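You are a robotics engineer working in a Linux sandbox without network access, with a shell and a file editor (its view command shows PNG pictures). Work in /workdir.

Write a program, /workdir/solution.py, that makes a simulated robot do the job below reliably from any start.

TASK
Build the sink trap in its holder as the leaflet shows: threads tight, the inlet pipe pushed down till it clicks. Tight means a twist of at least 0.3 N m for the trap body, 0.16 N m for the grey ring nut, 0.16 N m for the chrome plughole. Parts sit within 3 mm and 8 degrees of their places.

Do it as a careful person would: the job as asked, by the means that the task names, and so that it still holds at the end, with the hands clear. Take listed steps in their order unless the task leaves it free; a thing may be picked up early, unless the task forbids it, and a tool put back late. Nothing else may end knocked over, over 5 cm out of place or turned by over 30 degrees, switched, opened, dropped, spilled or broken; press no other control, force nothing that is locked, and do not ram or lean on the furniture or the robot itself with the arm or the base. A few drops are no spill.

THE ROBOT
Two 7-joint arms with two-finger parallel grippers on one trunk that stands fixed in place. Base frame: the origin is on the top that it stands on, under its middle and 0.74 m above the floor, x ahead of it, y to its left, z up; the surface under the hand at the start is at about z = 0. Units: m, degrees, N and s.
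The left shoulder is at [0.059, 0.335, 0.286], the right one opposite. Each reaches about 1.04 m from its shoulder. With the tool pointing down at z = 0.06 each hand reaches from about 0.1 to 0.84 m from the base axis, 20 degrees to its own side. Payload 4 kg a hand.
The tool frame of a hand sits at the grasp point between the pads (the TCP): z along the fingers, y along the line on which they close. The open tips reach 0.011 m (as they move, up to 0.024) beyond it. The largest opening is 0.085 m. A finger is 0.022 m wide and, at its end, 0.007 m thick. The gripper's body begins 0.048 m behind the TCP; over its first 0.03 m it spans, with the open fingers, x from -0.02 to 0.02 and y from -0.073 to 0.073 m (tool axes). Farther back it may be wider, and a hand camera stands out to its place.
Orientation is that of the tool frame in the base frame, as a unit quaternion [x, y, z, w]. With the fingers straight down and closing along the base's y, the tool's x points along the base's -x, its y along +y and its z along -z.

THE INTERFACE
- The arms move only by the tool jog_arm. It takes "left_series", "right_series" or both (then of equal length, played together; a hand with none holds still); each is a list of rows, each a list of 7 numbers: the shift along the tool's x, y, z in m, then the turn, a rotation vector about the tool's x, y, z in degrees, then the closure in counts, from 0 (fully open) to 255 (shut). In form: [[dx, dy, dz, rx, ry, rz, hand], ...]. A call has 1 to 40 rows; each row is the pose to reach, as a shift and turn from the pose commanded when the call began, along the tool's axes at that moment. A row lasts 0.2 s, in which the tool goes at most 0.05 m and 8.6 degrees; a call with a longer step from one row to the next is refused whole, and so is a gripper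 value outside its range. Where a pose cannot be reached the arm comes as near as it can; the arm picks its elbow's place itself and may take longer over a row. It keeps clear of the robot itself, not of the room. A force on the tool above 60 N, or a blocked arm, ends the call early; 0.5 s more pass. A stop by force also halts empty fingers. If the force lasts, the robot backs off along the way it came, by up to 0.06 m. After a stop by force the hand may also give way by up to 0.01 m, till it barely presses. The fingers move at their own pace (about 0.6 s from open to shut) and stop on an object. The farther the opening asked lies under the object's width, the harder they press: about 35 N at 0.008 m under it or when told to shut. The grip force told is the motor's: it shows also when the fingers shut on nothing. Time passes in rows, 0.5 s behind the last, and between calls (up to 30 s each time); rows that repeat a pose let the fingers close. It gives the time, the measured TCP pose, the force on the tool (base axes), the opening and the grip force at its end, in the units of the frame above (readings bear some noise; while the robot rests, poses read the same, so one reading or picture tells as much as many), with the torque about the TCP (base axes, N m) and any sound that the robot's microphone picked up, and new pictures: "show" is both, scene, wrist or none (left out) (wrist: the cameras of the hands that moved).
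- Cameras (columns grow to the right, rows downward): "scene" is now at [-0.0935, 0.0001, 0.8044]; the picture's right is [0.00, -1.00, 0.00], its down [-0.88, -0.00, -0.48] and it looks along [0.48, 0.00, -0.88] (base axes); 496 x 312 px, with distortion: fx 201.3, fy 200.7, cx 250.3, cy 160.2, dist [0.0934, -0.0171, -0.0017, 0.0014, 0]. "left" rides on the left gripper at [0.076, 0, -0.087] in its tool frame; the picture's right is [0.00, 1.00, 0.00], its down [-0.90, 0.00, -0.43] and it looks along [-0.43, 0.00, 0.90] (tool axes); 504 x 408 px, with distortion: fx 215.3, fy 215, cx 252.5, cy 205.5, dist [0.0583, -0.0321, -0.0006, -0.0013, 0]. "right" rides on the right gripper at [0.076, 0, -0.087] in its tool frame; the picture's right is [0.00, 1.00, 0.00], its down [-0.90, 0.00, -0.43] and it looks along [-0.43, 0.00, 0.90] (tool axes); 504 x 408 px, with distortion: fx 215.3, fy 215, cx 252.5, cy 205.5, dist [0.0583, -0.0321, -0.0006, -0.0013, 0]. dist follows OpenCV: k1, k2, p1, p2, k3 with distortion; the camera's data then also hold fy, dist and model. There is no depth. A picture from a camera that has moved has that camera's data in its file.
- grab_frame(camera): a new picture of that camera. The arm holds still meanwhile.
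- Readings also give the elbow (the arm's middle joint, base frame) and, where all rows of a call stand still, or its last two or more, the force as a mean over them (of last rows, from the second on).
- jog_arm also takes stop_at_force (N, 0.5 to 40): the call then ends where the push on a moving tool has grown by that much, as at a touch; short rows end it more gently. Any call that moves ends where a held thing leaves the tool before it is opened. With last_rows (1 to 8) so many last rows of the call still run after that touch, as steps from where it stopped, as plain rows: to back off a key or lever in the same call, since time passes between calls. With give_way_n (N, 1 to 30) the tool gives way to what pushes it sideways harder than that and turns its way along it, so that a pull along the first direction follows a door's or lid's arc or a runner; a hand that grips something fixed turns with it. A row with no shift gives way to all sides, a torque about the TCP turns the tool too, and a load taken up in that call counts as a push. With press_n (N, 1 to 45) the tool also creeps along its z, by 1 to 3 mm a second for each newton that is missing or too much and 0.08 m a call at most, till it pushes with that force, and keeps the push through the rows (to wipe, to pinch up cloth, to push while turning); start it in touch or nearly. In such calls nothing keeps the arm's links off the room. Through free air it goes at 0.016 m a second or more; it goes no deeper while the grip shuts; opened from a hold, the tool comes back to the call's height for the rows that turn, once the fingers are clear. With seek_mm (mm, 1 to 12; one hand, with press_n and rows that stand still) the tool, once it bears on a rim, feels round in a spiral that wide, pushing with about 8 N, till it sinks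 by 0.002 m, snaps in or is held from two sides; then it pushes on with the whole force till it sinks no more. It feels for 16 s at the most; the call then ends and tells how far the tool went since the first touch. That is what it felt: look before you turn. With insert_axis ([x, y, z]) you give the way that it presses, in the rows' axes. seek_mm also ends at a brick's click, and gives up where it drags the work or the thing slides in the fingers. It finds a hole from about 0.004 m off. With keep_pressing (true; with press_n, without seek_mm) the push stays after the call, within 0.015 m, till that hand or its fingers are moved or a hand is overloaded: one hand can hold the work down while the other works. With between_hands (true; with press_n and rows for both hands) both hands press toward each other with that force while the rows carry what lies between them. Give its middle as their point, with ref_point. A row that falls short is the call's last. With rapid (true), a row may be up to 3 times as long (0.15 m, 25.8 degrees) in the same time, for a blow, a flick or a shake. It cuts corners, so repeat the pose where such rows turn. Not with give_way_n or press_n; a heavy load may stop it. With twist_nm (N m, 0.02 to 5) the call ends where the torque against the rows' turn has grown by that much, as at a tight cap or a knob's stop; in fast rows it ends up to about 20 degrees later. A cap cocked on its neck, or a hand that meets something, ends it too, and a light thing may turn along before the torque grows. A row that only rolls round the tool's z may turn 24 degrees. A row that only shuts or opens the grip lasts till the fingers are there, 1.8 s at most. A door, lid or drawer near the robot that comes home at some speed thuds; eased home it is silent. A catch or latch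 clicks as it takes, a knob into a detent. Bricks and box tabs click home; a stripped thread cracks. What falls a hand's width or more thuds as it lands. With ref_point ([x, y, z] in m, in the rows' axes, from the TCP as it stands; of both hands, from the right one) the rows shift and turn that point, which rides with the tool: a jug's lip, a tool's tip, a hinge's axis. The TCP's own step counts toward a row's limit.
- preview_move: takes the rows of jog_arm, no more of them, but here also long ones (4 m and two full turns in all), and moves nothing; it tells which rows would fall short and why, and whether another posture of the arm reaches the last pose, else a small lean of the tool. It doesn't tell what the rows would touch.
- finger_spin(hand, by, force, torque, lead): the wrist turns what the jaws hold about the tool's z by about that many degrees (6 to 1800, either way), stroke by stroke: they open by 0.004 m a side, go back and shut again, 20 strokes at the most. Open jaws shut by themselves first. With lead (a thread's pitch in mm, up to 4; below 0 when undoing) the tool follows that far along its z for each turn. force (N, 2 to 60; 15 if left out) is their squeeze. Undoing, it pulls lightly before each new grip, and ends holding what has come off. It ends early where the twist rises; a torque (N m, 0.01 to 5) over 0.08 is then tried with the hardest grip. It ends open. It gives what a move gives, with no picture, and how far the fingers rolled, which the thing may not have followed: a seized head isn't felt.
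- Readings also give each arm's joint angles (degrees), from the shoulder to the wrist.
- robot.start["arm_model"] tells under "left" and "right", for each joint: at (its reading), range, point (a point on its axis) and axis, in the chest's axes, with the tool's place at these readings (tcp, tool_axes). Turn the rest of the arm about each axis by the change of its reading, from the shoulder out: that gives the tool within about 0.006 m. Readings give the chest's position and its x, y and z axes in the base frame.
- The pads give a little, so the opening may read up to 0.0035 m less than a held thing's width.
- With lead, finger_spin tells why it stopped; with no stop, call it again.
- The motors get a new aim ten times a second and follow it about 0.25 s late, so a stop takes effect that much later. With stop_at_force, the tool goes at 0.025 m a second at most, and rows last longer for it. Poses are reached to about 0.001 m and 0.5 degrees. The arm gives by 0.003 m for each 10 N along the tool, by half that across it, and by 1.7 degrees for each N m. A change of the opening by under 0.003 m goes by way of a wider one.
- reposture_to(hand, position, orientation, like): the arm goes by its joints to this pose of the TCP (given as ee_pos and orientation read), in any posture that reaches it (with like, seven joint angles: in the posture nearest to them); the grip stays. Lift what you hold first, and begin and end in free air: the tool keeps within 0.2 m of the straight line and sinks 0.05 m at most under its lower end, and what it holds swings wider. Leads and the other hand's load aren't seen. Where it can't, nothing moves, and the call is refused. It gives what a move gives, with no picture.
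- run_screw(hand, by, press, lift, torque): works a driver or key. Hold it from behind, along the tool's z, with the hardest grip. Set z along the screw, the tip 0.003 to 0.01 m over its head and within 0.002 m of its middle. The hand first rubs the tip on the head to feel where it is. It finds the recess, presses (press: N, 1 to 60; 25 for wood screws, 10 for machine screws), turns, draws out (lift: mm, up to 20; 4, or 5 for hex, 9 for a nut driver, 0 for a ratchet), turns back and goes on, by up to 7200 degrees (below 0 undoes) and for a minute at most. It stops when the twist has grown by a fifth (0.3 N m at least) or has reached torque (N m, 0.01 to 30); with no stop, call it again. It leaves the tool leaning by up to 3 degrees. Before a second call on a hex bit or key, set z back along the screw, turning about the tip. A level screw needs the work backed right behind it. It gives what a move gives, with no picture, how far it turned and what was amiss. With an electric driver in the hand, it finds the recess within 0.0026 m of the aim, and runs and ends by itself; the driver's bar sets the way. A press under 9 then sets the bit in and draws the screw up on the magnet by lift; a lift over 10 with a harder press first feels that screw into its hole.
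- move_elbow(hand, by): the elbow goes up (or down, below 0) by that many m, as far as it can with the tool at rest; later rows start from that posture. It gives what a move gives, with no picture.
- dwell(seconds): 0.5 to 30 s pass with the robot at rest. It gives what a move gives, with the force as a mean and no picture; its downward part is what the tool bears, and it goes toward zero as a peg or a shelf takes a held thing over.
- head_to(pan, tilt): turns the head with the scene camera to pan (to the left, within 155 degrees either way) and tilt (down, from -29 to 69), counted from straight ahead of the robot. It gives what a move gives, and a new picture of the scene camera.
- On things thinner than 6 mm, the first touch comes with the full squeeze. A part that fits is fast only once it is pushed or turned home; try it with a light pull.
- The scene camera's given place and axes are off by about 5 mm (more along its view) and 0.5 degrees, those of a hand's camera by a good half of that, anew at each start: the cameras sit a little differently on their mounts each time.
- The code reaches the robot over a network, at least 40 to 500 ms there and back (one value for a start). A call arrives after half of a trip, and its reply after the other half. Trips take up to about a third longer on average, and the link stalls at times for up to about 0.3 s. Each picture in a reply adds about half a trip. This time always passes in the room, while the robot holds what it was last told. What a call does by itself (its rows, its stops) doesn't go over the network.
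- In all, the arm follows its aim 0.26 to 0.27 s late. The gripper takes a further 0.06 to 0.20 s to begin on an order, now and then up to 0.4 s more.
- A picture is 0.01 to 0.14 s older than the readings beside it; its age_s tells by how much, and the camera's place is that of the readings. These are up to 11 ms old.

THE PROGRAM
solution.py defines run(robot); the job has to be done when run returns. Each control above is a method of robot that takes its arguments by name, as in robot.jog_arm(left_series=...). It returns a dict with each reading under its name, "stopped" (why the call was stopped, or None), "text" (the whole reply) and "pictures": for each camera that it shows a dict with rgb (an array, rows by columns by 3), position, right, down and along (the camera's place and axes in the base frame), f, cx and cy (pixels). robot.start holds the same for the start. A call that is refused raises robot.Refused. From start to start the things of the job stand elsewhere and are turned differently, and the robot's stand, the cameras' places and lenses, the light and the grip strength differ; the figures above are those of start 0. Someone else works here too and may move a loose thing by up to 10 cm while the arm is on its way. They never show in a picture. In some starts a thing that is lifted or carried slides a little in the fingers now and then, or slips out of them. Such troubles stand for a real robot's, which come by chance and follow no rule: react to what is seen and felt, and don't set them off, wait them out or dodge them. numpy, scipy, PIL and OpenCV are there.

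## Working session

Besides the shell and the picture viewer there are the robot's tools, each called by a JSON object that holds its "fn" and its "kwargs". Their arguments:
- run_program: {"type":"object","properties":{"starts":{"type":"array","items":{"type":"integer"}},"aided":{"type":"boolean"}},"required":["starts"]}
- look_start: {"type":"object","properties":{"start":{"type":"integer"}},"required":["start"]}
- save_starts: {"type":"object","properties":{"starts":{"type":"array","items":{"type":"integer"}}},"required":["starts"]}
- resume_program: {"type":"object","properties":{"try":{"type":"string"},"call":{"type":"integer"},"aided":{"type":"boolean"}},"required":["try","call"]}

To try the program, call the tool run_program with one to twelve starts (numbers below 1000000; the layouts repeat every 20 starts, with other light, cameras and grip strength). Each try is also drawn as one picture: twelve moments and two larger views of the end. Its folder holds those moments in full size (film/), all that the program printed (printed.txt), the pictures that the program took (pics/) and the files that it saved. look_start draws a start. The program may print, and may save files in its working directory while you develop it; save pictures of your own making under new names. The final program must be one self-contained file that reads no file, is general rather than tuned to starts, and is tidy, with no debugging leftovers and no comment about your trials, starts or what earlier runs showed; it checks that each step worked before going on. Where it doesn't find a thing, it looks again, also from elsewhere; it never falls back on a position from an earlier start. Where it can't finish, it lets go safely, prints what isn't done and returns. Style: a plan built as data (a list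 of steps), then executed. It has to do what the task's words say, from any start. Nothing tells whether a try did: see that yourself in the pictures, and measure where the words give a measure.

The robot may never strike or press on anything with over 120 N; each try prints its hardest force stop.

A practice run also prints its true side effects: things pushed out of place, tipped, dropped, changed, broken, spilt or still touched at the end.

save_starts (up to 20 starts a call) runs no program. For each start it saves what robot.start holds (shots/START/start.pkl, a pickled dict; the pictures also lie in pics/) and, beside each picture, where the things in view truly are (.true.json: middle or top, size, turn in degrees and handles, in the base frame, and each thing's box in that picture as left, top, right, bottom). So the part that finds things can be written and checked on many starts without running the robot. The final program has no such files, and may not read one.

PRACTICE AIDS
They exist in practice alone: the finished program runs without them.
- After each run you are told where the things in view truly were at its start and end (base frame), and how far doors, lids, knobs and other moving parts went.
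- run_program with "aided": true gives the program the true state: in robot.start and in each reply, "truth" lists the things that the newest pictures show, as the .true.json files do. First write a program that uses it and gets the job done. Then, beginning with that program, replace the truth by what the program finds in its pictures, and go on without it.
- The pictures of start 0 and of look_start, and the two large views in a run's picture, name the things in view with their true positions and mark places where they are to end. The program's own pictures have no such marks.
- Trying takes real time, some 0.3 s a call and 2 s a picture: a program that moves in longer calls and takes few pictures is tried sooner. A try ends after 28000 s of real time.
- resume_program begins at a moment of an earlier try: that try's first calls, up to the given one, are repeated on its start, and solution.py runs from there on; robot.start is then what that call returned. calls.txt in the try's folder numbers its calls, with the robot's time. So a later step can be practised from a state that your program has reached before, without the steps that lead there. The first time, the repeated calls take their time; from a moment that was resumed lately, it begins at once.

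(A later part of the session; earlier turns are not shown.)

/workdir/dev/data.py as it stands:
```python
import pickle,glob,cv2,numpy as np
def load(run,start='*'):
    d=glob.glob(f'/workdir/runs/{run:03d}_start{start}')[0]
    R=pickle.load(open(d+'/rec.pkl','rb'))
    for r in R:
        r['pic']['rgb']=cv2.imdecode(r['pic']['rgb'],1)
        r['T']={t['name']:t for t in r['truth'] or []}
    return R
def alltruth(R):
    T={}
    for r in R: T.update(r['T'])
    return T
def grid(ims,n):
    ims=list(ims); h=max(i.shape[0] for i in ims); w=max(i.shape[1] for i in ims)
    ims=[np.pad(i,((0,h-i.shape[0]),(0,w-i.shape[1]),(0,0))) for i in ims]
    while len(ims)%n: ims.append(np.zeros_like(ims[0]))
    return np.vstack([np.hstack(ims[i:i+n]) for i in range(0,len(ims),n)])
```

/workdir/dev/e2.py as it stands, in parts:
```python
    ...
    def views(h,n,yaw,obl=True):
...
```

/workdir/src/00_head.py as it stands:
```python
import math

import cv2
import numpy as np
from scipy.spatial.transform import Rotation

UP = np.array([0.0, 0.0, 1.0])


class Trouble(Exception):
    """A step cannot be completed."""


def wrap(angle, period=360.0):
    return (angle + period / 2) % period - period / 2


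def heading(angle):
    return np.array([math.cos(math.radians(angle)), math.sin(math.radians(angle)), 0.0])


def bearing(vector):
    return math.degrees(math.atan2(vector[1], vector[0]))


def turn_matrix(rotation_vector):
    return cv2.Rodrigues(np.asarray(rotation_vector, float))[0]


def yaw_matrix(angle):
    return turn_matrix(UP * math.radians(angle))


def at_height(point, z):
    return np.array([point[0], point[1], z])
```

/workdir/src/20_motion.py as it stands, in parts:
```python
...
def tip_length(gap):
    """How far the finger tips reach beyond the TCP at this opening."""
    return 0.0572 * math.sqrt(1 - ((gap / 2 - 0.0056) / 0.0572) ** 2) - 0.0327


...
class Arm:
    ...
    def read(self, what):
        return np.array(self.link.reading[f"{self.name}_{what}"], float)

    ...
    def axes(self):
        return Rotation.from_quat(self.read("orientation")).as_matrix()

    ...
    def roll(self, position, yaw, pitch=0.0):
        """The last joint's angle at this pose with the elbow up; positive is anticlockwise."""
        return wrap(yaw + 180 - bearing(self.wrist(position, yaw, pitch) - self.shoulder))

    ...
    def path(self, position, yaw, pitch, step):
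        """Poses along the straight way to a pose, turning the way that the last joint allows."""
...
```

View /tmp/a.png

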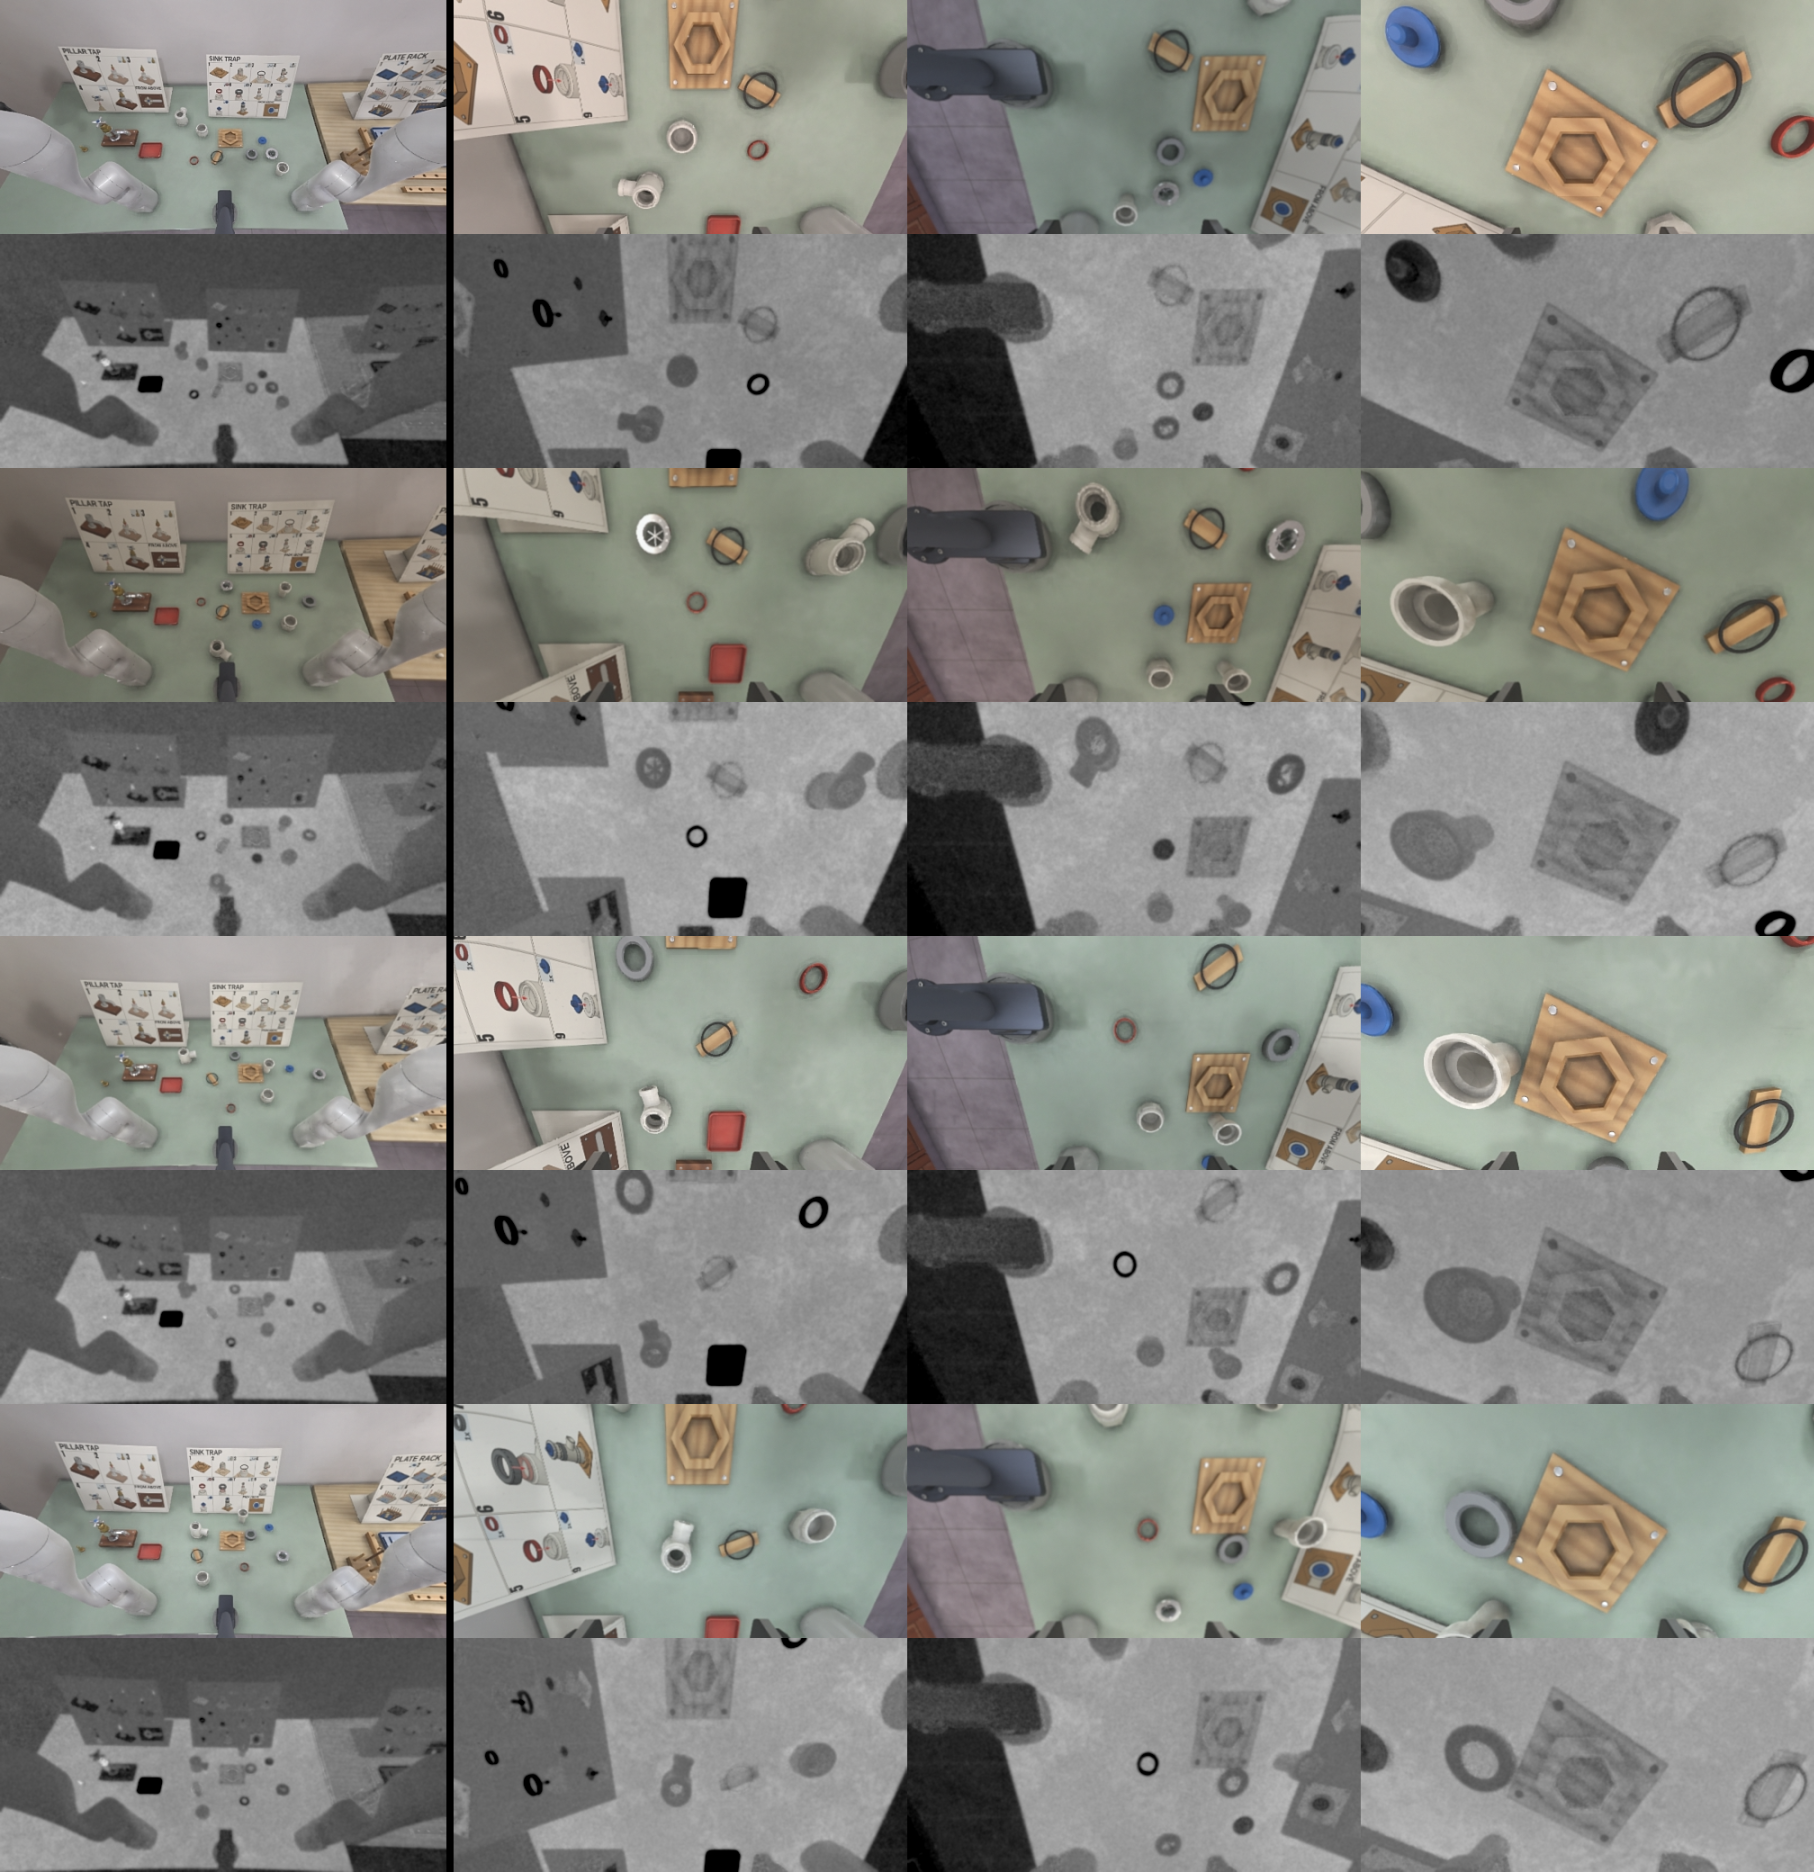

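```bash
cd /workdir && cat > src/05_shapes.py <<'E'


# ---------------------------------------------------------------- shapes


def circle(radius, z, corners=36):
    angles = np.arange(corners) * 2 * np.pi / corners
    return np.c_[radius * np.cos(angles), radius * np.sin(angles), np.full(corners, z)]


def turned(*profile):
    """The convex piece through circles given as (radius, height)."""
    return np.vstack([circle(radius, z) for radius, z in profile])


def block(low, high):
    return np.array([[x, y, z] for x in (low[0], high[0]) for y in (low[1], high[1]) for z in (low[2], high[2])])


def spout(*profile):
    """A turned piece along x, at the height of the trap body's outlet."""
    return turned(*profile)[:, [2, 0, 1]] + [0, 0, 0.035]


@dataclass(frozen=True, eq=False)
class Shape:
    """A thing as the cameras see it, standing on its foot at the origin."""
    name: str
    paint: str
    pieces: tuple  # convex pieces that make up its outline
    bore: tuple = ()  # radius and height of the edge of its opening
    period: float = 0.0  # it looks the same after a turn by this angle; 0 for a round thing

    @property
    def height(self):
        return max(piece[:, 2].max() for piece in self.pieces)


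HOLDER = Shape("holder", "wood", (block((-0.055, -0.063, 0), (0.055, 0.063, 0.006)),
                                  np.vstack([circle(0.047, 0.006, 6), circle(0.047, 0.020, 6)])), period=180)
BOTTOM = Shape("trap bottom", "white",
               (np.vstack([circle(0.029, 0, 6), circle(0.029, 0.016, 6)]),
                turned((0.029, 0.016), (0.029, 0.038)), turned((0.025, 0.038), (0.025, 0.052))),
               bore=(0.021, 0.052), period=60)
RING = Shape("black sealing ring", "black", (turned((0.028, 0), (0.030, 0.002), (0.028, 0.004)),),
             bore=(0.026, 0.002))
BODY = Shape("trap body", "white",
             (turned((0.0295, 0), (0.0295, 0.013)), turned((0.027, 0.013), (0.027, 0.064)),
              turned((0.024, 0.064), (0.024, 0.072)), spout((0.016, 0.02), (0.016, 0.048)),
              spout((0.019, 0.048), (0.019, 0.058))), bore=(0.0205, 0.072), period=360)
SEAL = Shape("red seal", "red", (turned((0.020, 0), (0.020, 0.011)),), bore=(0.0165, 0.011))
NUT = Shape("grey ring nut", "grey", (turned((0.0285, 0), (0.0285, 0.016), (0.027, 0.018)),), bore=(0.017, 0.018))
PIPE = Shape("inlet pipe", "white",
             (turned((0.0165, 0), (0.0165, 0.05)), turned((0.0165, 0.048), (0.0245, 0.053), (0.0245, 0.072))),
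             bore=(0.0205, 0.072))
PLUGHOLE = Shape("chrome plughole", "chrome",
                 (turned((0.019, 0), (0.019, 0.02)), turned((0.029, 0.02), (0.029, 0.025), (0.027, 0.027))),
                 bore=(0.017, 0.027))
STOPPER = Shape("blue stopper", "blue",
                (turned((0.016, 0), (0.016, 0.009)), turned((0.021, 0.009), (0.021, 0.013)),
                 turned((0.0065, 0.013), (0.0065, 0.028))))
PARTS = (BOTTOM, RING, BODY, SEAL, NUT, PIPE, PLUGHOLE, STOPPER)


@dataclass
class Pose:
    """Where a thing's foot is, and how the thing is turned."""
    foot: np.ndarray
    axes: np.ndarray
    score: float = 0.0

    @property
    def yaw(self):
        return bearing(self.axes[:, 0])

    @property
    def tilt(self):
        return math.degrees(math.acos(min(1.0, self.axes[2, 2])))

    def apply(self, points):
        return points @ self.axes.T + self.foot

    def nudged(self, change):
        return Pose(self.foot + change[:3], turn_matrix(change[3:]) @ self.axes)


def upright(foot, yaw=0.0):
    return Pose(np.array(foot, float), yaw_matrix(yaw))
E
sed -i 's/^import math$/import math\nfrom dataclasses import dataclass/' src/00_head.py
cat > src/10_vision.py <<'E'


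# ---------------------------------------------------------------- seeing


def ramp(values, zero, one):
    return np.clip((values - zero) / (one - zero), 0, 1)


def sample(image, pixels):
    """The image's values at an array of pixel places."""
    flat = pixels.reshape(-1, 2).astype(np.float32)
    padded = np.vstack([flat, np.zeros((-len(flat) % 1024, 2), np.float32)]).reshape(-1, 1024, 2)
    values = cv2.remap(image, padded, None, cv2.INTER_LINEAR)
    return values.reshape(-1, *image.shape[2:])[:len(flat)].reshape(*pixels.shape[:-1], *image.shape[2:])


def hand_pieces(gap):
    """Convex pieces of the gripper in the tool frame."""
    half, tip = gap / 2, tip_length(gap)
    pieces = [block((-0.02, -0.04, -0.07), (0.022, 0.04, -0.05))]
    for side in (1, -1):
        pad = block((-0.012, half, tip - 0.04), (0.012, half + 0.009, tip + 0.001))
        knuckle = block((-0.016, half + 0.002, tip - 0.045), (0.016, half + 0.026, tip - 0.036))
        root = block((-0.02, 0.008, -0.072), (0.02, 0.075, -0.068))
        pieces += [pad * [1, side, 1], np.vstack([knuckle, root]) * [1, side, 1]]
    return pieces


class View:
    """One picture: where points appear in it, and what colour it shows there."""

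    def __init__(self, picture, mount=None, hand=()):
        self.origin = np.array(picture["position"], float)
        self.axes = np.array([picture["right"], picture["down"], picture["along"]], float)
        self.focus = np.array([picture["f"], picture.get("fy", picture["f"])])
        self.centre = np.array([picture["cx"], picture["cy"]])
        self.lens = picture.get("dist", [0.0] * 5)
        self.mount = np.zeros(6) if mount is None else mount
        rgb = cv2.GaussianBlur(picture["rgb"].astype(np.float32), (0, 0), 0.6)
        self.clear = np.zeros(rgb.shape[:2], np.float32)
        self.clear[2:-2, 2:-2] = 1
        for piece in hand:
            cv2.fillConvexPoly(self.clear, cv2.convexHull(self.project(piece).round().astype(np.int32)), 0)
        self.read_colours(rgb)

    def read_colours(self, rgb):
        """Colours are judged against the green mat, which takes out light and colour cast."""
        red, green, blue = np.moveaxis(np.log(rgb + 6), 2, 0)
        tones = np.dstack([(red + green + blue) / 3, green - (red + blue) / 2, red - blue])
        seen = tones[::3, ::3][self.clear[::3, ::3] > 0]
        seen = seen[(np.abs(seen[:, 2]) < 0.35) & (seen[:, 0] > np.percentile(seen[:, 0], 15))]
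        mat = np.median(seen[seen[:, 1] > np.percentile(seen[:, 1], 85) - 0.03], axis=0)
        light, greenness, warmth = np.moveaxis(tones - mat, 2, 0)
        foreign = ramp(greenness, -0.02, -0.065)
        neutral = foreign * ramp(np.abs(warmth), 0.4, 0.25) * ramp(greenness, -0.3, -0.2)
        self.paints = {
            "mat": (1 - foreign) * ramp(np.abs(warmth), 0.3, 0.15),
            "white": neutral, "grey": neutral, "chrome": neutral,
            "red": ramp(greenness, -0.2, -0.4) * ramp(warmth, 0.2, 0.5),
            "blue": ramp(warmth, -0.25, -0.6),
            "black": ramp(light, -0.3, -0.8) * ramp(np.abs(warmth), 0.7, 0.4),
            "wood": ramp(warmth, 0.2, 0.45) * ramp(greenness, -0.25, -0.15),
        }
        self.light = light
        level = math.exp(mat[0])
        self.contrast = np.dstack([rgb.mean(axis=2), 2.5 * (rgb[..., 1] - (rgb[..., 0] + rgb[..., 2]) / 2),
                                   0.8 * (rgb[..., 0] - rgb[..., 2])]).astype(np.float32) / level

    def project(self, points, mount=None):
        mount = self.mount if mount is None else mount
        local = (points - self.origin) @ self.axes.T @ turn_matrix(mount[3:]) - mount[:3]
        x, y = np.moveaxis(np.clip(local[..., :2] / np.maximum(local[..., 2:], 1e-3), -1.6, 1.6), -1, 0)
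        k1, k2, p1, p2 = self.lens[:4]
        square = x * x + y * y
        swell = 1 + np.minimum(square, 2.5) * (k1 + k2 * np.minimum(square, 2.5))
        bent = np.stack([x * swell + 2 * p1 * x * y + p2 * (square + 2 * x * x),
                         y * swell + p1 * (square + 2 * y * y) + 2 * p2 * x * y], axis=-1)
        return bent * self.focus + self.centre

    def pixel_size(self, point):
        return max(0.02, (point - self.origin) @ self.axes[2]) / self.focus[0]


def outline(shape, pose, view):
    """Points on a thing's visible edges in its own frame, their outward normals in the picture,
    and which of them belong to its opening."""
    flats = [view.project(pose.apply(piece)).astype(np.float32) for piece in shape.pieces]
    orders = [cv2.convexHull(flat, returnPoints=False)[:, 0] for flat in flats]
    spacing = max(2.0, max(np.ptp(flat, axis=0).max() for flat in flats) / 40)
    points, normals = [], []
    for piece, flat, order in zip(shape.pieces, flats, orders):
        loop = np.r_[order, order[0]]
        sides = np.diff(flat[loop], axis=0)
        lengths = np.maximum(np.linalg.norm(sides, axis=1), 1e-6)
        ends = np.r_[0, np.cumsum(lengths)]
        along = np.arange(spacing / 2, ends[-1], spacing)
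        side = np.searchsorted(ends, along) - 1
        share = ((along - ends[side]) / lengths[side])[:, None]
        here = piece[loop[side]] * (1 - share) + piece[loop[side + 1]] * share
        outward = sides[side][:, ::-1] * [1, -1] / lengths[side, None]
        beyond = view.project(pose.apply(here)) + outward
        free = np.ones(len(here), bool)
        for other, other_order in zip(flats, orders):
            if other is not flat:
                corners = other[other_order]
                edges = np.roll(corners, -1, axis=0) - corners
                offsets = beyond[:, None] - corners
                free &= (edges[:, 0] * offsets[..., 1] - edges[:, 1] * offsets[..., 0]).min(axis=1) < 0
        points.append(here[free])
        normals.append(outward[free])
    outer = sum(len(here) for here in points)
    if shape.bore:
        edge = circle(*shape.bore, corners=max(12, outer // 2))
        flat = view.project(pose.apply(edge))
        sides = np.roll(flat, -1, axis=0) - np.roll(flat, 1, axis=0)
        inward = sides[:, ::-1] * [1, -1] / np.maximum(np.linalg.norm(sides, axis=1), 1e-6)[:, None]
        points.append(edge)
        normals.append(inward * np.sign(np.sum(inward * (flat.mean(axis=0) - flat))))
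    points = np.vstack(points)
    return points, np.vstack(normals), np.arange(len(points)) >= outer


def find_edges(view, pixels, normals, spread):
    """How far along each normal the likeliest edge lies, and how distinct it is (0 to 1)."""
    steps = np.arange(-math.ceil(2.5 * spread) - 1.5, math.ceil(2.5 * spread) + 1.6, 0.5)
    places = pixels[:, None] + normals[:, None] * steps[:, None]
    profile = sample(view.contrast, places)
    slope = np.linalg.norm(profile[:, 2:] - profile[:, :-2], axis=2) * (sample(view.clear, places)[:, 1:-1] > 0.99)
    steps = steps[1:-1]
    before, middle, after = slope[:, :-2], slope[:, 1:-1], slope[:, 2:]
    peaks = (middle >= before) & (middle > after) & (before > 0) & (after > 0)
    merit = peaks * np.sqrt(np.minimum(middle, 0.15)) * np.exp(-0.5 * (steps[1:-1] / spread) ** 2)
    best = np.arange(len(pixels)), merit.argmax(axis=1)
    bend = np.minimum(before[best] - 2 * middle[best] + after[best], -1e-9)
    offsets = steps[1:-1][best[1]] + 0.25 * np.clip((before[best] - after[best]) / bend, -1, 1)
    return offsets, peaks[best] * ramp(middle[best], 0.015, 0.06)


def refine(shape, pose, views, freedom, spreads=(3, 2, 1.5, 1, 1), mount=None):
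    """Moves a pose until the thing's edges lie on the edges in the views.

    freedom: how far each of the three shifts and three turns may plausibly go (0 holds it).
    With mount, the views' common camera mount is adjusted too, in place.
    The score is the share of the outline that has an edge under it.
    """
    scale = np.r_[freedom, np.zeros(6) if mount is None else MOUNT_PLAY]
    moved = np.zeros(12)
    for spread in spreads:
        rows, misses, weights, seen = [], [], [], 0
        for view in views:
            points, normals, _ = outline(shape, pose, view)
            pixels = view.project(pose.apply(points))
            seen += sample(view.clear, pixels).sum()
            offsets, strength = find_edges(view, pixels, normals, spread)
            slopes = np.zeros((len(points), 12))
            for index in np.flatnonzero(scale):
                change = np.eye(12)[index] * scale[index] * 0.01
                shifted = view.project(pose.nudged(change[:6]).apply(points), view.mount + change[6:])
                slopes[:, index] = np.sum((shifted - pixels) * normals, axis=1) * 100
            rows.append(slopes)
            misses.append(offsets)
            weights.append(strength)
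        rows, misses, weights = np.vstack(rows), np.concatenate(misses), np.concatenate(weights)
        step = np.zeros(12)
        for tolerance in (spread, 0.7 * spread, 0.5 * spread, 0.5 * spread):
            trust = weights / (1 + ((misses - rows @ step) / tolerance) ** 2) ** 2
            step = np.linalg.solve(rows.T @ (rows * trust[:, None]) + np.eye(12), rows.T @ (trust * misses) - moved)
        moved += step
        pose = pose.nudged((step * scale)[:6])
        if mount is not None:
            mount += (step * scale)[6:]
    pose.score = float(np.sum(weights * (np.abs(misses - rows @ step) < 1.0)) / max(seen, 20))
    return pose


MOUNT_PLAY = np.array([0.002, 0.002, 0.003, 0.006, 0.006, 0.006])
E
cat > dev/vis.py <<'E'
import sys; sys.path.insert(0,'/workdir/dev')
from data import *
import glob
for f in sorted(glob.glob('/workdir/src/*.py')): exec(compile(open(f).read(),f,'exec'),globals())
def mkview(r,mount=None):
    if r['cam']=='scene': return View(r['pic'])
    h=r['cam']; rd=r['read']
    p=Pose(np.array(rd[h+'_ee_pos']),Rotation.from_quat(rd[h+'_orientation']).as_matrix())
    v=View(r['pic'],mount,[p.apply(x) for x in hand_pieces(rd[h+'_finger_gap'])]); v.rgb=r['pic']['rgb']; return v
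_mk=mkview
def mkview(r,mount=None):
    v=_mk(r,mount); v.rgb=r['pic']['rgb']; return v
def truepose(shape,T):
    t=T[shape.name]; c=np.array(t['centre'],float); yaw=t['yaw']
    if shape is BODY: c-=0.014*heading(yaw)
    if shape is BOTTOM: yaw+=30
    return upright([c[0],c[1],t['foot_top_z'][0]],yaw)
def draw(view,items,centre=None,half=70,scale=4):
    if centre is None: u,v=252,204; hx,hy=252,204
    else: u,v=view.project(np.array(centre)[None])[0]; hx=hy=half
    M=np.array([[1/scale,0,u-hx],[0,1/scale,v-hy]])
    im=cv2.warpAffine(view.rgb[:,:,::-1].copy(),M,(int(2*hx*scale),int(2*hy*scale)),flags=cv2.INTER_CUBIC|cv2.WARP_INVERSE_MAP)
    for shape,pose in items:
        pts,n,inner=outline(shape,pose,view); px=view.project(pose.apply(pts)); ok=sample(view.clear,px)>0.5
        for p,o in zip((px-[u-hx,v-hy])*scale,ok):
            cv2.circle(im,(int(round(p[0])),int(round(p[1]))),1,(255,0,255) if o else (0,255,255),-1)
    return im
E
python - <<'E'
import sys; sys.path.insert(0,'/workdir/dev')
from vis import *
import time
for s in range(20,30):
    R=load(23,s); H0=np.array(eval(open(f'/workdir/runs/023_start{s}/printed.txt').readline().replace('[ ','[').replace('  ',' ').replace('  ',' ').replace(' ]',']').replace(' ]',']').replace(' ',',')))
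    out=[]
    for h in ('left','right'):
        m=np.zeros(6); V=[mkview(r,m) for r in R if r['cam']==h and r['tag']=='holder']
        p=upright(H0); t=time.time()
        p=refine(HOLDER,p,V,[.01,.01,0,0,0,.05],(10,8,6,4))
        p=refine(HOLDER,p,V,[.01,.01,0,0,0,.05],(4,3,2,1.5,1,1),m)
        print(s,h,(p.foot*1000).round(2),round(p.yaw,2),round(p.score,2),(m[:3]*1000).round(1),np.degrees(m[3:]).round(2),round(time.time()-t,2))
    if s==20: 
        ims=[draw(v,[(HOLDER,p)],p.foot,100,3) for v in V]
        v=V[0]; ims[0]=cv2.resize((v.rgb*(0.5+0.5*v.clear[...,None])+60*(1-v.clear[...,None])*[1,0,0]).astype(np.uint8)[:,:,::-1],(600,486))
        cv2.imwrite('/tmp/a.png',grid(ims,3))
E
```

```text
20 left [366.75 -27.99   0.  ] 0.16 0.66 [-0.5 -2.6 -3.9] [-0.05 -0.04  0.08] 0.31
20 right [369.03 -30.41   0.  ] -0.0 0.98 [ 2.3 -0.1 -2.5] [-0.   -0.06  0.14] 0.25
21 left [367.72 -29.76   0.  ] 0.09 0.98 [-3.   2.6  0.7] [-0.24  0.09 -0.12] 0.28
21 right [371.23 -26.34   0.  ] 0.26 0.62 [ 0.4 -0.3 -2. ] [-0.37 -0.18 -0.11] 0.31
22 left [367.54 -29.56   0.  ] 0.24 0.96 [-0.9  0.9 -7.5] [-0.04  0.12 -0.09] 0.28
22 right [368.08 -29.77   0.  ] -0.42 0.95 [ 0.6  1.4 -2.5] [-0.18  0.11  0.24] 0.29
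23 left [ 368.39 -129.5     0.  ] 0.21 0.96 [-0.4  0.9 -8.6] [-0.39  0.1  -0.07] 0.25
23 right [ 368.23 -130.38    0.  ] 0.07 0.96 [-1.2  1.2 -1.2] [-0.24  0.11  0.04] 0.26
24 left [368.42 -29.61   0.  ] 0.38 0.96 [ 0.1  1.5 -4.5] [-0.22  0.11 -0.25] 0.35
24 right [367.63 -30.36   0.  ] -0.24 0.95 [ 0.7  1.7 -5.8] [-0.27  0.03  0.44] 0.39
25 left [ 367.51 -129.86    0.  ] 0.39 0.96 [-0.4  1.3 -2.2] [-0.27  0.14 -0.29] 0.33
25 right [ 366.22 -130.77    0.  ] -0.13 0.65 [-3.3  0.2 -7.1] [-0.09  0.1   0.06] 0.33
26 left [368.01 -29.77   0.  ] 0.61 0.94 [  1.   -1.  -12.2] [-0.45  0.11 -0.26] 0.3
26 right [362.38 -31.43   0.  ] 0.06 0.49 [-0.7 -0.4 -2.3] [-0.51  0.02  0.07] 0.27
27 left [370.97 -32.85   0.  ] 0.33 0.61 [ 0.8 -0.1  1. ] [-0.    0.29  0.06] 0.26
27 right [367.41 -30.51   0.  ] -0.07 0.96 [ 0.9  0.1 -1.1] [-0.25 -0.17  0.18] 0.4
28 left [268.33  19.92   0.  ] 0.3 0.96 [-0.5  1.4 -0.1] [-0.34 -0.01 -0.16] 0.41
28 right [267.59  19.78   0.  ] 0.08 0.95 [-1.7 -3.4 -6. ] [-0.35  0.03  0.33] 0.38
29 left [368.56 -29.99   0.  ] 0.52 0.98 [ 2.9  0.8 -6.1] [-0.12  0.41 -0.13] 0.35
29 right [371.03 -28.07   0.  ] 0.19 0.63 [ 0.8 -1.1 -2.5] [-0.34 -0.17 -0.05] 0.34
```

View /tmp/a.png

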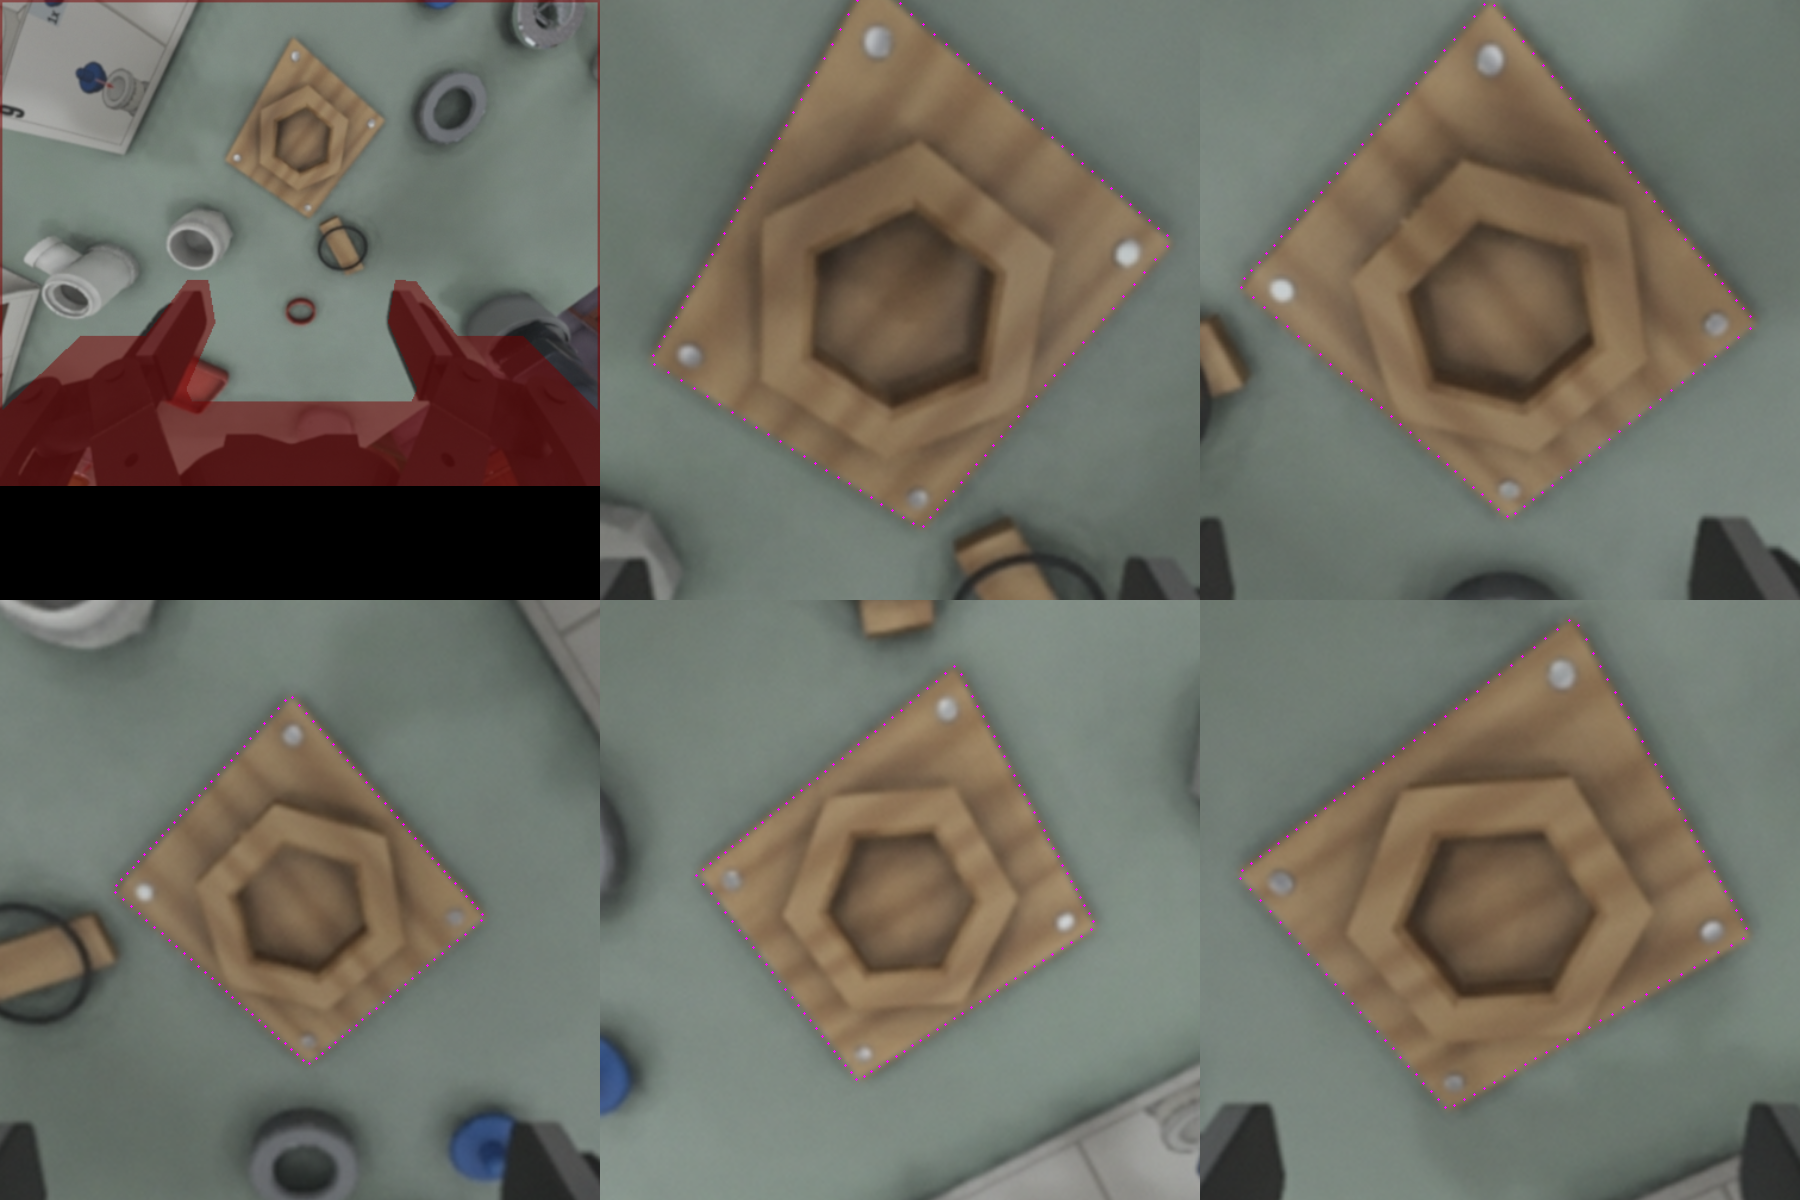

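```bash
cd /workdir && python - <<'E'
s=open('src/10_vision.py').read()
s=s.replace('''def find_edges(view, pixels, normals, spread):
    """How far along each normal the likeliest edge lies, and how distinct it is (0 to 1)."""''','''def find_edges(view, pixels, normals, spread, paint=None):
    """How far along each normal the likeliest edge lies, and how distinct it is (0 to 1).

    With paint, only edges where that paint ends count.
    """''')
s=s.replace('''    profile = sample(view.contrast, places)
    slope = np.linalg.norm(profile[:, 2:] - profile[:, :-2], axis=2) * (sample(view.clear, places)[:, 1:-1] > 0.99)
''','''    if paint:
        profile = sample(view.paints[paint], places)
        slope = 0.3 * np.maximum(profile[:, :-2] - profile[:, 2:], 0) + 1e-6
    else:
        profile = sample(view.contrast, places)
        slope = np.linalg.norm(profile[:, 2:] - profile[:, :-2], axis=2)
    slope = slope * (sample(view.clear, places)[:, 1:-1] > 0.99)
''')
s=s.replace("find_edges(view, pixels, normals, spread)\n            slopes","find_edges(view, pixels, normals, spread, shape.paint if spread > 2 else None)\n            slopes")
open('src/10_vision.py','w').write(s)
E
cat > dev/cal1.py <<'E'
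import sys; sys.path.insert(0,'/workdir/dev')
from vis import *
D=[]
for s in range(20,30):
    R=load(23,s); H0=np.array([0.368,{23:-0.13,25:-0.13,28:0.02}.get(s,-0.03),0]); 
    if s==28: H0[0]=0.268
    for h in ('left','right'):
        m=np.zeros(6); D.append((s,h,H0,m,[mkview(r,m) for r in R if r['cam']==h and r['tag']=='holder']))
def go(a,b,t,verbose=False):
    Hs=Shape("holder", "wood", (block((-a, -b, 0), (a, b, t)),),period=180); res=[];ms=[];es=[]
    for s,h,H0,m,V in D:
        m[:]=0
        p=upright(H0+[0.008,0.006,0])
        p=refine(Hs,p,V,[.01,.01,0,0,0,.05],(10,8,6,4,3),m)
        p=refine(Hs,p,V,[.01,.01,0,0,0,.05],(2,1.5,1,1),m)
        r=[]
        for v in V:
            pts,n,_=outline(Hs,p,v); o,w=find_edges(v,v.project(p.apply(pts)),n,1); r.append(o[(w>0.5)&(abs(o)<1.5)])
        res.append(np.sqrt(np.mean(np.concatenate(r)**2))); ms.append(m.copy()); es.append(np.r_[(p.foot-H0)[:2]*1000,p.yaw])
        if verbose:
            per=np.array([(refine(Hs,p,[v],[.01,.01,0,0,0,.05],(1.5,1,1)).foot-p.foot)[:2]*1000 for v in V])
            print(s,h,es[-1].round(2),round(p.score,2),round(res[-1],2),(m[:3]*1000).round(1),np.degrees(m[3:]).round(2),per.round(1).tolist())
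    ms=np.array(ms); es=np.array(es)
    print(a,b,t,'rms',np.mean(res).round(3),'mount',(ms.mean(0)[:3]*1000).round(1),np.degrees(ms.mean(0)[3:]).round(2),'sd',(ms.std(0)[:3]*1000).round(1),'err',es.mean(0).round(2),es.std(0).round(2))
if __name__=='__main__':
    go(.055,.063,.006); go(.056,.063,.006); go(.056,.064,.006);go(.0565,.064,.006); go(.056,.064,.005); go(.056,.0635,.006,True)
E
python dev/cal1.py
```

```text
0.055 0.063 0.006 rms 0.479 mount [ 0.   0.5 -3.6] [-0.3   0.06  0.04] sd [2.  2.3 4.1] err [-0.04  0.03  0.13] [0.46 0.43 0.48]
0.056 0.063 0.006 rms 0.385 mount [-0.2  0.4 -5.2] [-0.39  0.11  0.02] sd [1.8 2.4 4.1] err [-0.01 -0.04  0.16] [0.43 0.43 0.1 ]
0.056 0.064 0.006 rms 0.532 mount [ 0.   0.3 -7.3] [-0.51  0.06  0.02] sd [1.8 2.4 4.1] err [-0.12 -0.03  0.14] [0.47 0.45 0.42]
0.0565 0.064 0.006 rms 0.483 mount [-0.1  0.5 -7.8] [-0.48  0.09 -0.  ] sd [1.8 2.5 4.1] err [-0.01 -0.06  0.16] [0.45 0.43 0.2 ]
0.056 0.064 0.005 rms 0.532 mount [ 0.  -0.1 -6.4] [-0.51  0.06  0.02] sd [1.8 2.4 4.1] err [-0.12 -0.04  0.15] [0.47 0.45 0.43]
20 left [0.58 0.06 0.32] 0.98 0.37 [-1.1 -5.9 -8.3] [-0.31  0.1   0.02] [[-0.1, -0.1], [0.1, 0.1], [0.1, -0.0], [-0.3, 0.5], [0.1, 0.1], [-0.1, -0.0]]
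20 right [ 0.96 -0.49 -0.04] 0.99 0.36 [ 2.3 -0.8 -5.2] [-0.24 -0.1   0.21] [[0.1, -0.1], [0.0, 0.0], [0.0, -0.0], [-0.2, -0.4], [-0.1, 0.0], [0.1, 0.1]]
21 left [-0.37 -0.    0.33] 0.99 0.37 [-3.4  2.6 -1.9] [-0.33  0.24 -0.3 ] [[-0.3, -0.1], [0.1, -0.0], [0.1, 0.0], [-0.2, 0.6], [-0.0, 0.0], [0.0, -0.1]]
21 right [-0.01  0.7   0.03] 0.99 0.37 [-0.   3.8 -1.5] [-0.49 -0.16  0.14] [[0.0, -0.0], [0.0, 0.1], [0.1, -0.2], [-0.1, -0.4], [-0.1, 0.1], [-0.1, -0.0]]
22 left [-0.64  0.24  0.34] 0.97 0.4 [ -0.9   0.6 -10.5] [-0.22  0.19 -0.19] [[0.1, 0.1], [0.0, -0.1], [-0.0, -0.1], [-0.2, 0.7], [0.2, 0.5], [-0.1, -0.1]]
22 right [ 0.13  0.17 -0.23] 0.98 0.4 [-0.5  1.6 -4.9] [-0.23  0.35  0.1 ] [[-0.0, -0.2], [0.0, 0.1], [0.1, 0.0], [-0.3, -0.5], [-0.1, -0.0], [0.1, 0.0]]
23 left [0.13 0.51 0.29] 0.98 0.4 [ -0.3   1.4 -11.1] [-0.41  0.1  -0.09] [[0.1, -0.2], [-0.1, 0.1], [0.2, 0.0], [-0.1, 0.6], [0.3, 0.0], [-0.3, -0.1]]
23 right [-0.14 -0.29 -0.07] 0.98 0.41 [-1.   1.2 -3.6] [-0.38 -0.    0.14] [[0.3, -0.2], [-0.1, 0.0], [-0.0, 0.0], [-0.7, -0.2], [0.5, -0.0], [0.0, 0.0]]
24 left [0.34 0.39 0.47] 0.97 0.42 [ 0.4  1.  -7.2] [-0.43  0.13 -0.31] [[-0.1, 0.1], [-0.0, -0.0], [0.1, 0.1], [-0.4, 0.8], [0.1, 0.1], [0.0, -0.1]]
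24 right [-0.27 -0.32 -0.25] 1.0 0.36 [-0.3  1.9 -8.2] [-0.33  0.21  0.52] [[-0.1, -0.1], [0.0, 0.1], [0.3, -0.0], [-0.2, -0.4], [-0.2, -0.0], [0.0, 0.0]]
25 left [-0.49  0.04  0.41] 0.95 0.44 [-0.1  1.1 -4.7] [-0.41  0.13 -0.35] [[-0.3, 0.2], [0.1, -0.1], [0.1, 0.0], [-0.3, 0.4], [-0.1, 0.2], [0.1, -0.1]]
25 right [-0.16  0.85 -0.1 ] 0.97 0.42 [ -4.2  -3.1 -11.7] [-0.46  0.1   0.05] [[0.0, -0.3], [0.0, 0.1], [0.1, -0.0], [-0.7, -0.5], [-0.1, 0.1], [0.0, -0.0]]
26 left [ 0.2  -0.13  0.35] 0.98 0.42 [  1.1  -1.4 -15.1] [-0.67  0.04 -0.03] [[-0.5, 0.2], [0.2, -0.1], [0.0, -0.0], [-0.5, 0.6], [-0.1, 0.3], [0.3, -0.2]]
26 right [-0.26 -0.73  0.24] 0.94 0.47 [ 1.6  2.7 -2.3] [-0.56  0.29 -0.02] [[-0.2, -0.1], [0.1, 0.1], [0.1, -0.0], [-0.5, -0.5], [-0.6, 0.1], [0.1, 0.1]]
27 left [-0.17  0.04  0.29] 0.96 0.41 [1.8 3.  1.4] [-0.3   0.21  0.01] [[-0.1, 0.2], [0.1, -0.1], [-0.0, -0.0], [-0.2, 0.5], [0.0, 0.4], [0.0, -0.1]]
27 right [-0.59 -0.56 -0.04] 0.98 0.36 [ 0.1  0.6 -3.6] [-0.27 -0.01  0.12] [[0.1, 0.0], [0.0, 0.1], [0.1, -0.1], [-0.2, -0.2], [-0.2, 0.1], [0.1, -0.0]]
28 left [ 0.45 -0.17  0.25] 0.97 0.44 [-0.3  1.5 -2.6] [-0.42 -0.04 -0.16] [[-0.3, -0.0], [0.1, -0.0], [0.0, -0.0], [-0.4, 0.7], [-0.0, 0.1], [0.0, -0.0]]
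28 right [-0.48 -0.21 -0.03] 0.97 0.42 [-2.1 -4.3 -8.5] [-0.62  0.06  0.45] [[0.1, -0.1], [-0.0, -0.0], [-0.0, 0.1], [-0.3, -1.0], [-0.3, 0.1], [0.3, 0.0]]
29 left [ 0.61 -0.08  0.33] 0.99 0.35 [ 4.2  0.5 -9. ] [-0.32  0.13 -0.02] [[-0.2, -0.0], [0.0, -0.0], [0.1, 0.0], [-0.2, 0.3], [0.0, 0.2], [-0.0, -0.1]]
29 right [ 0.13 -0.74  0.06] 0.95 0.45 [ 0.4  1.7 -2.4] [-0.64 -0.15  0.06] [[0.0, -0.1], [-0.0, 0.1], [0.1, 0.0], [-0.4, -0.5], [-0.1, -0.0], [0.0, -0.0]]
0.056 0.0635 0.006 rms 0.402 mount [-0.1  0.5 -6.1] [-0.4   0.09  0.02] sd [1.8 2.4 4.1] err [-0.   -0.04  0.15] [0.43 0.42 0.22]
```

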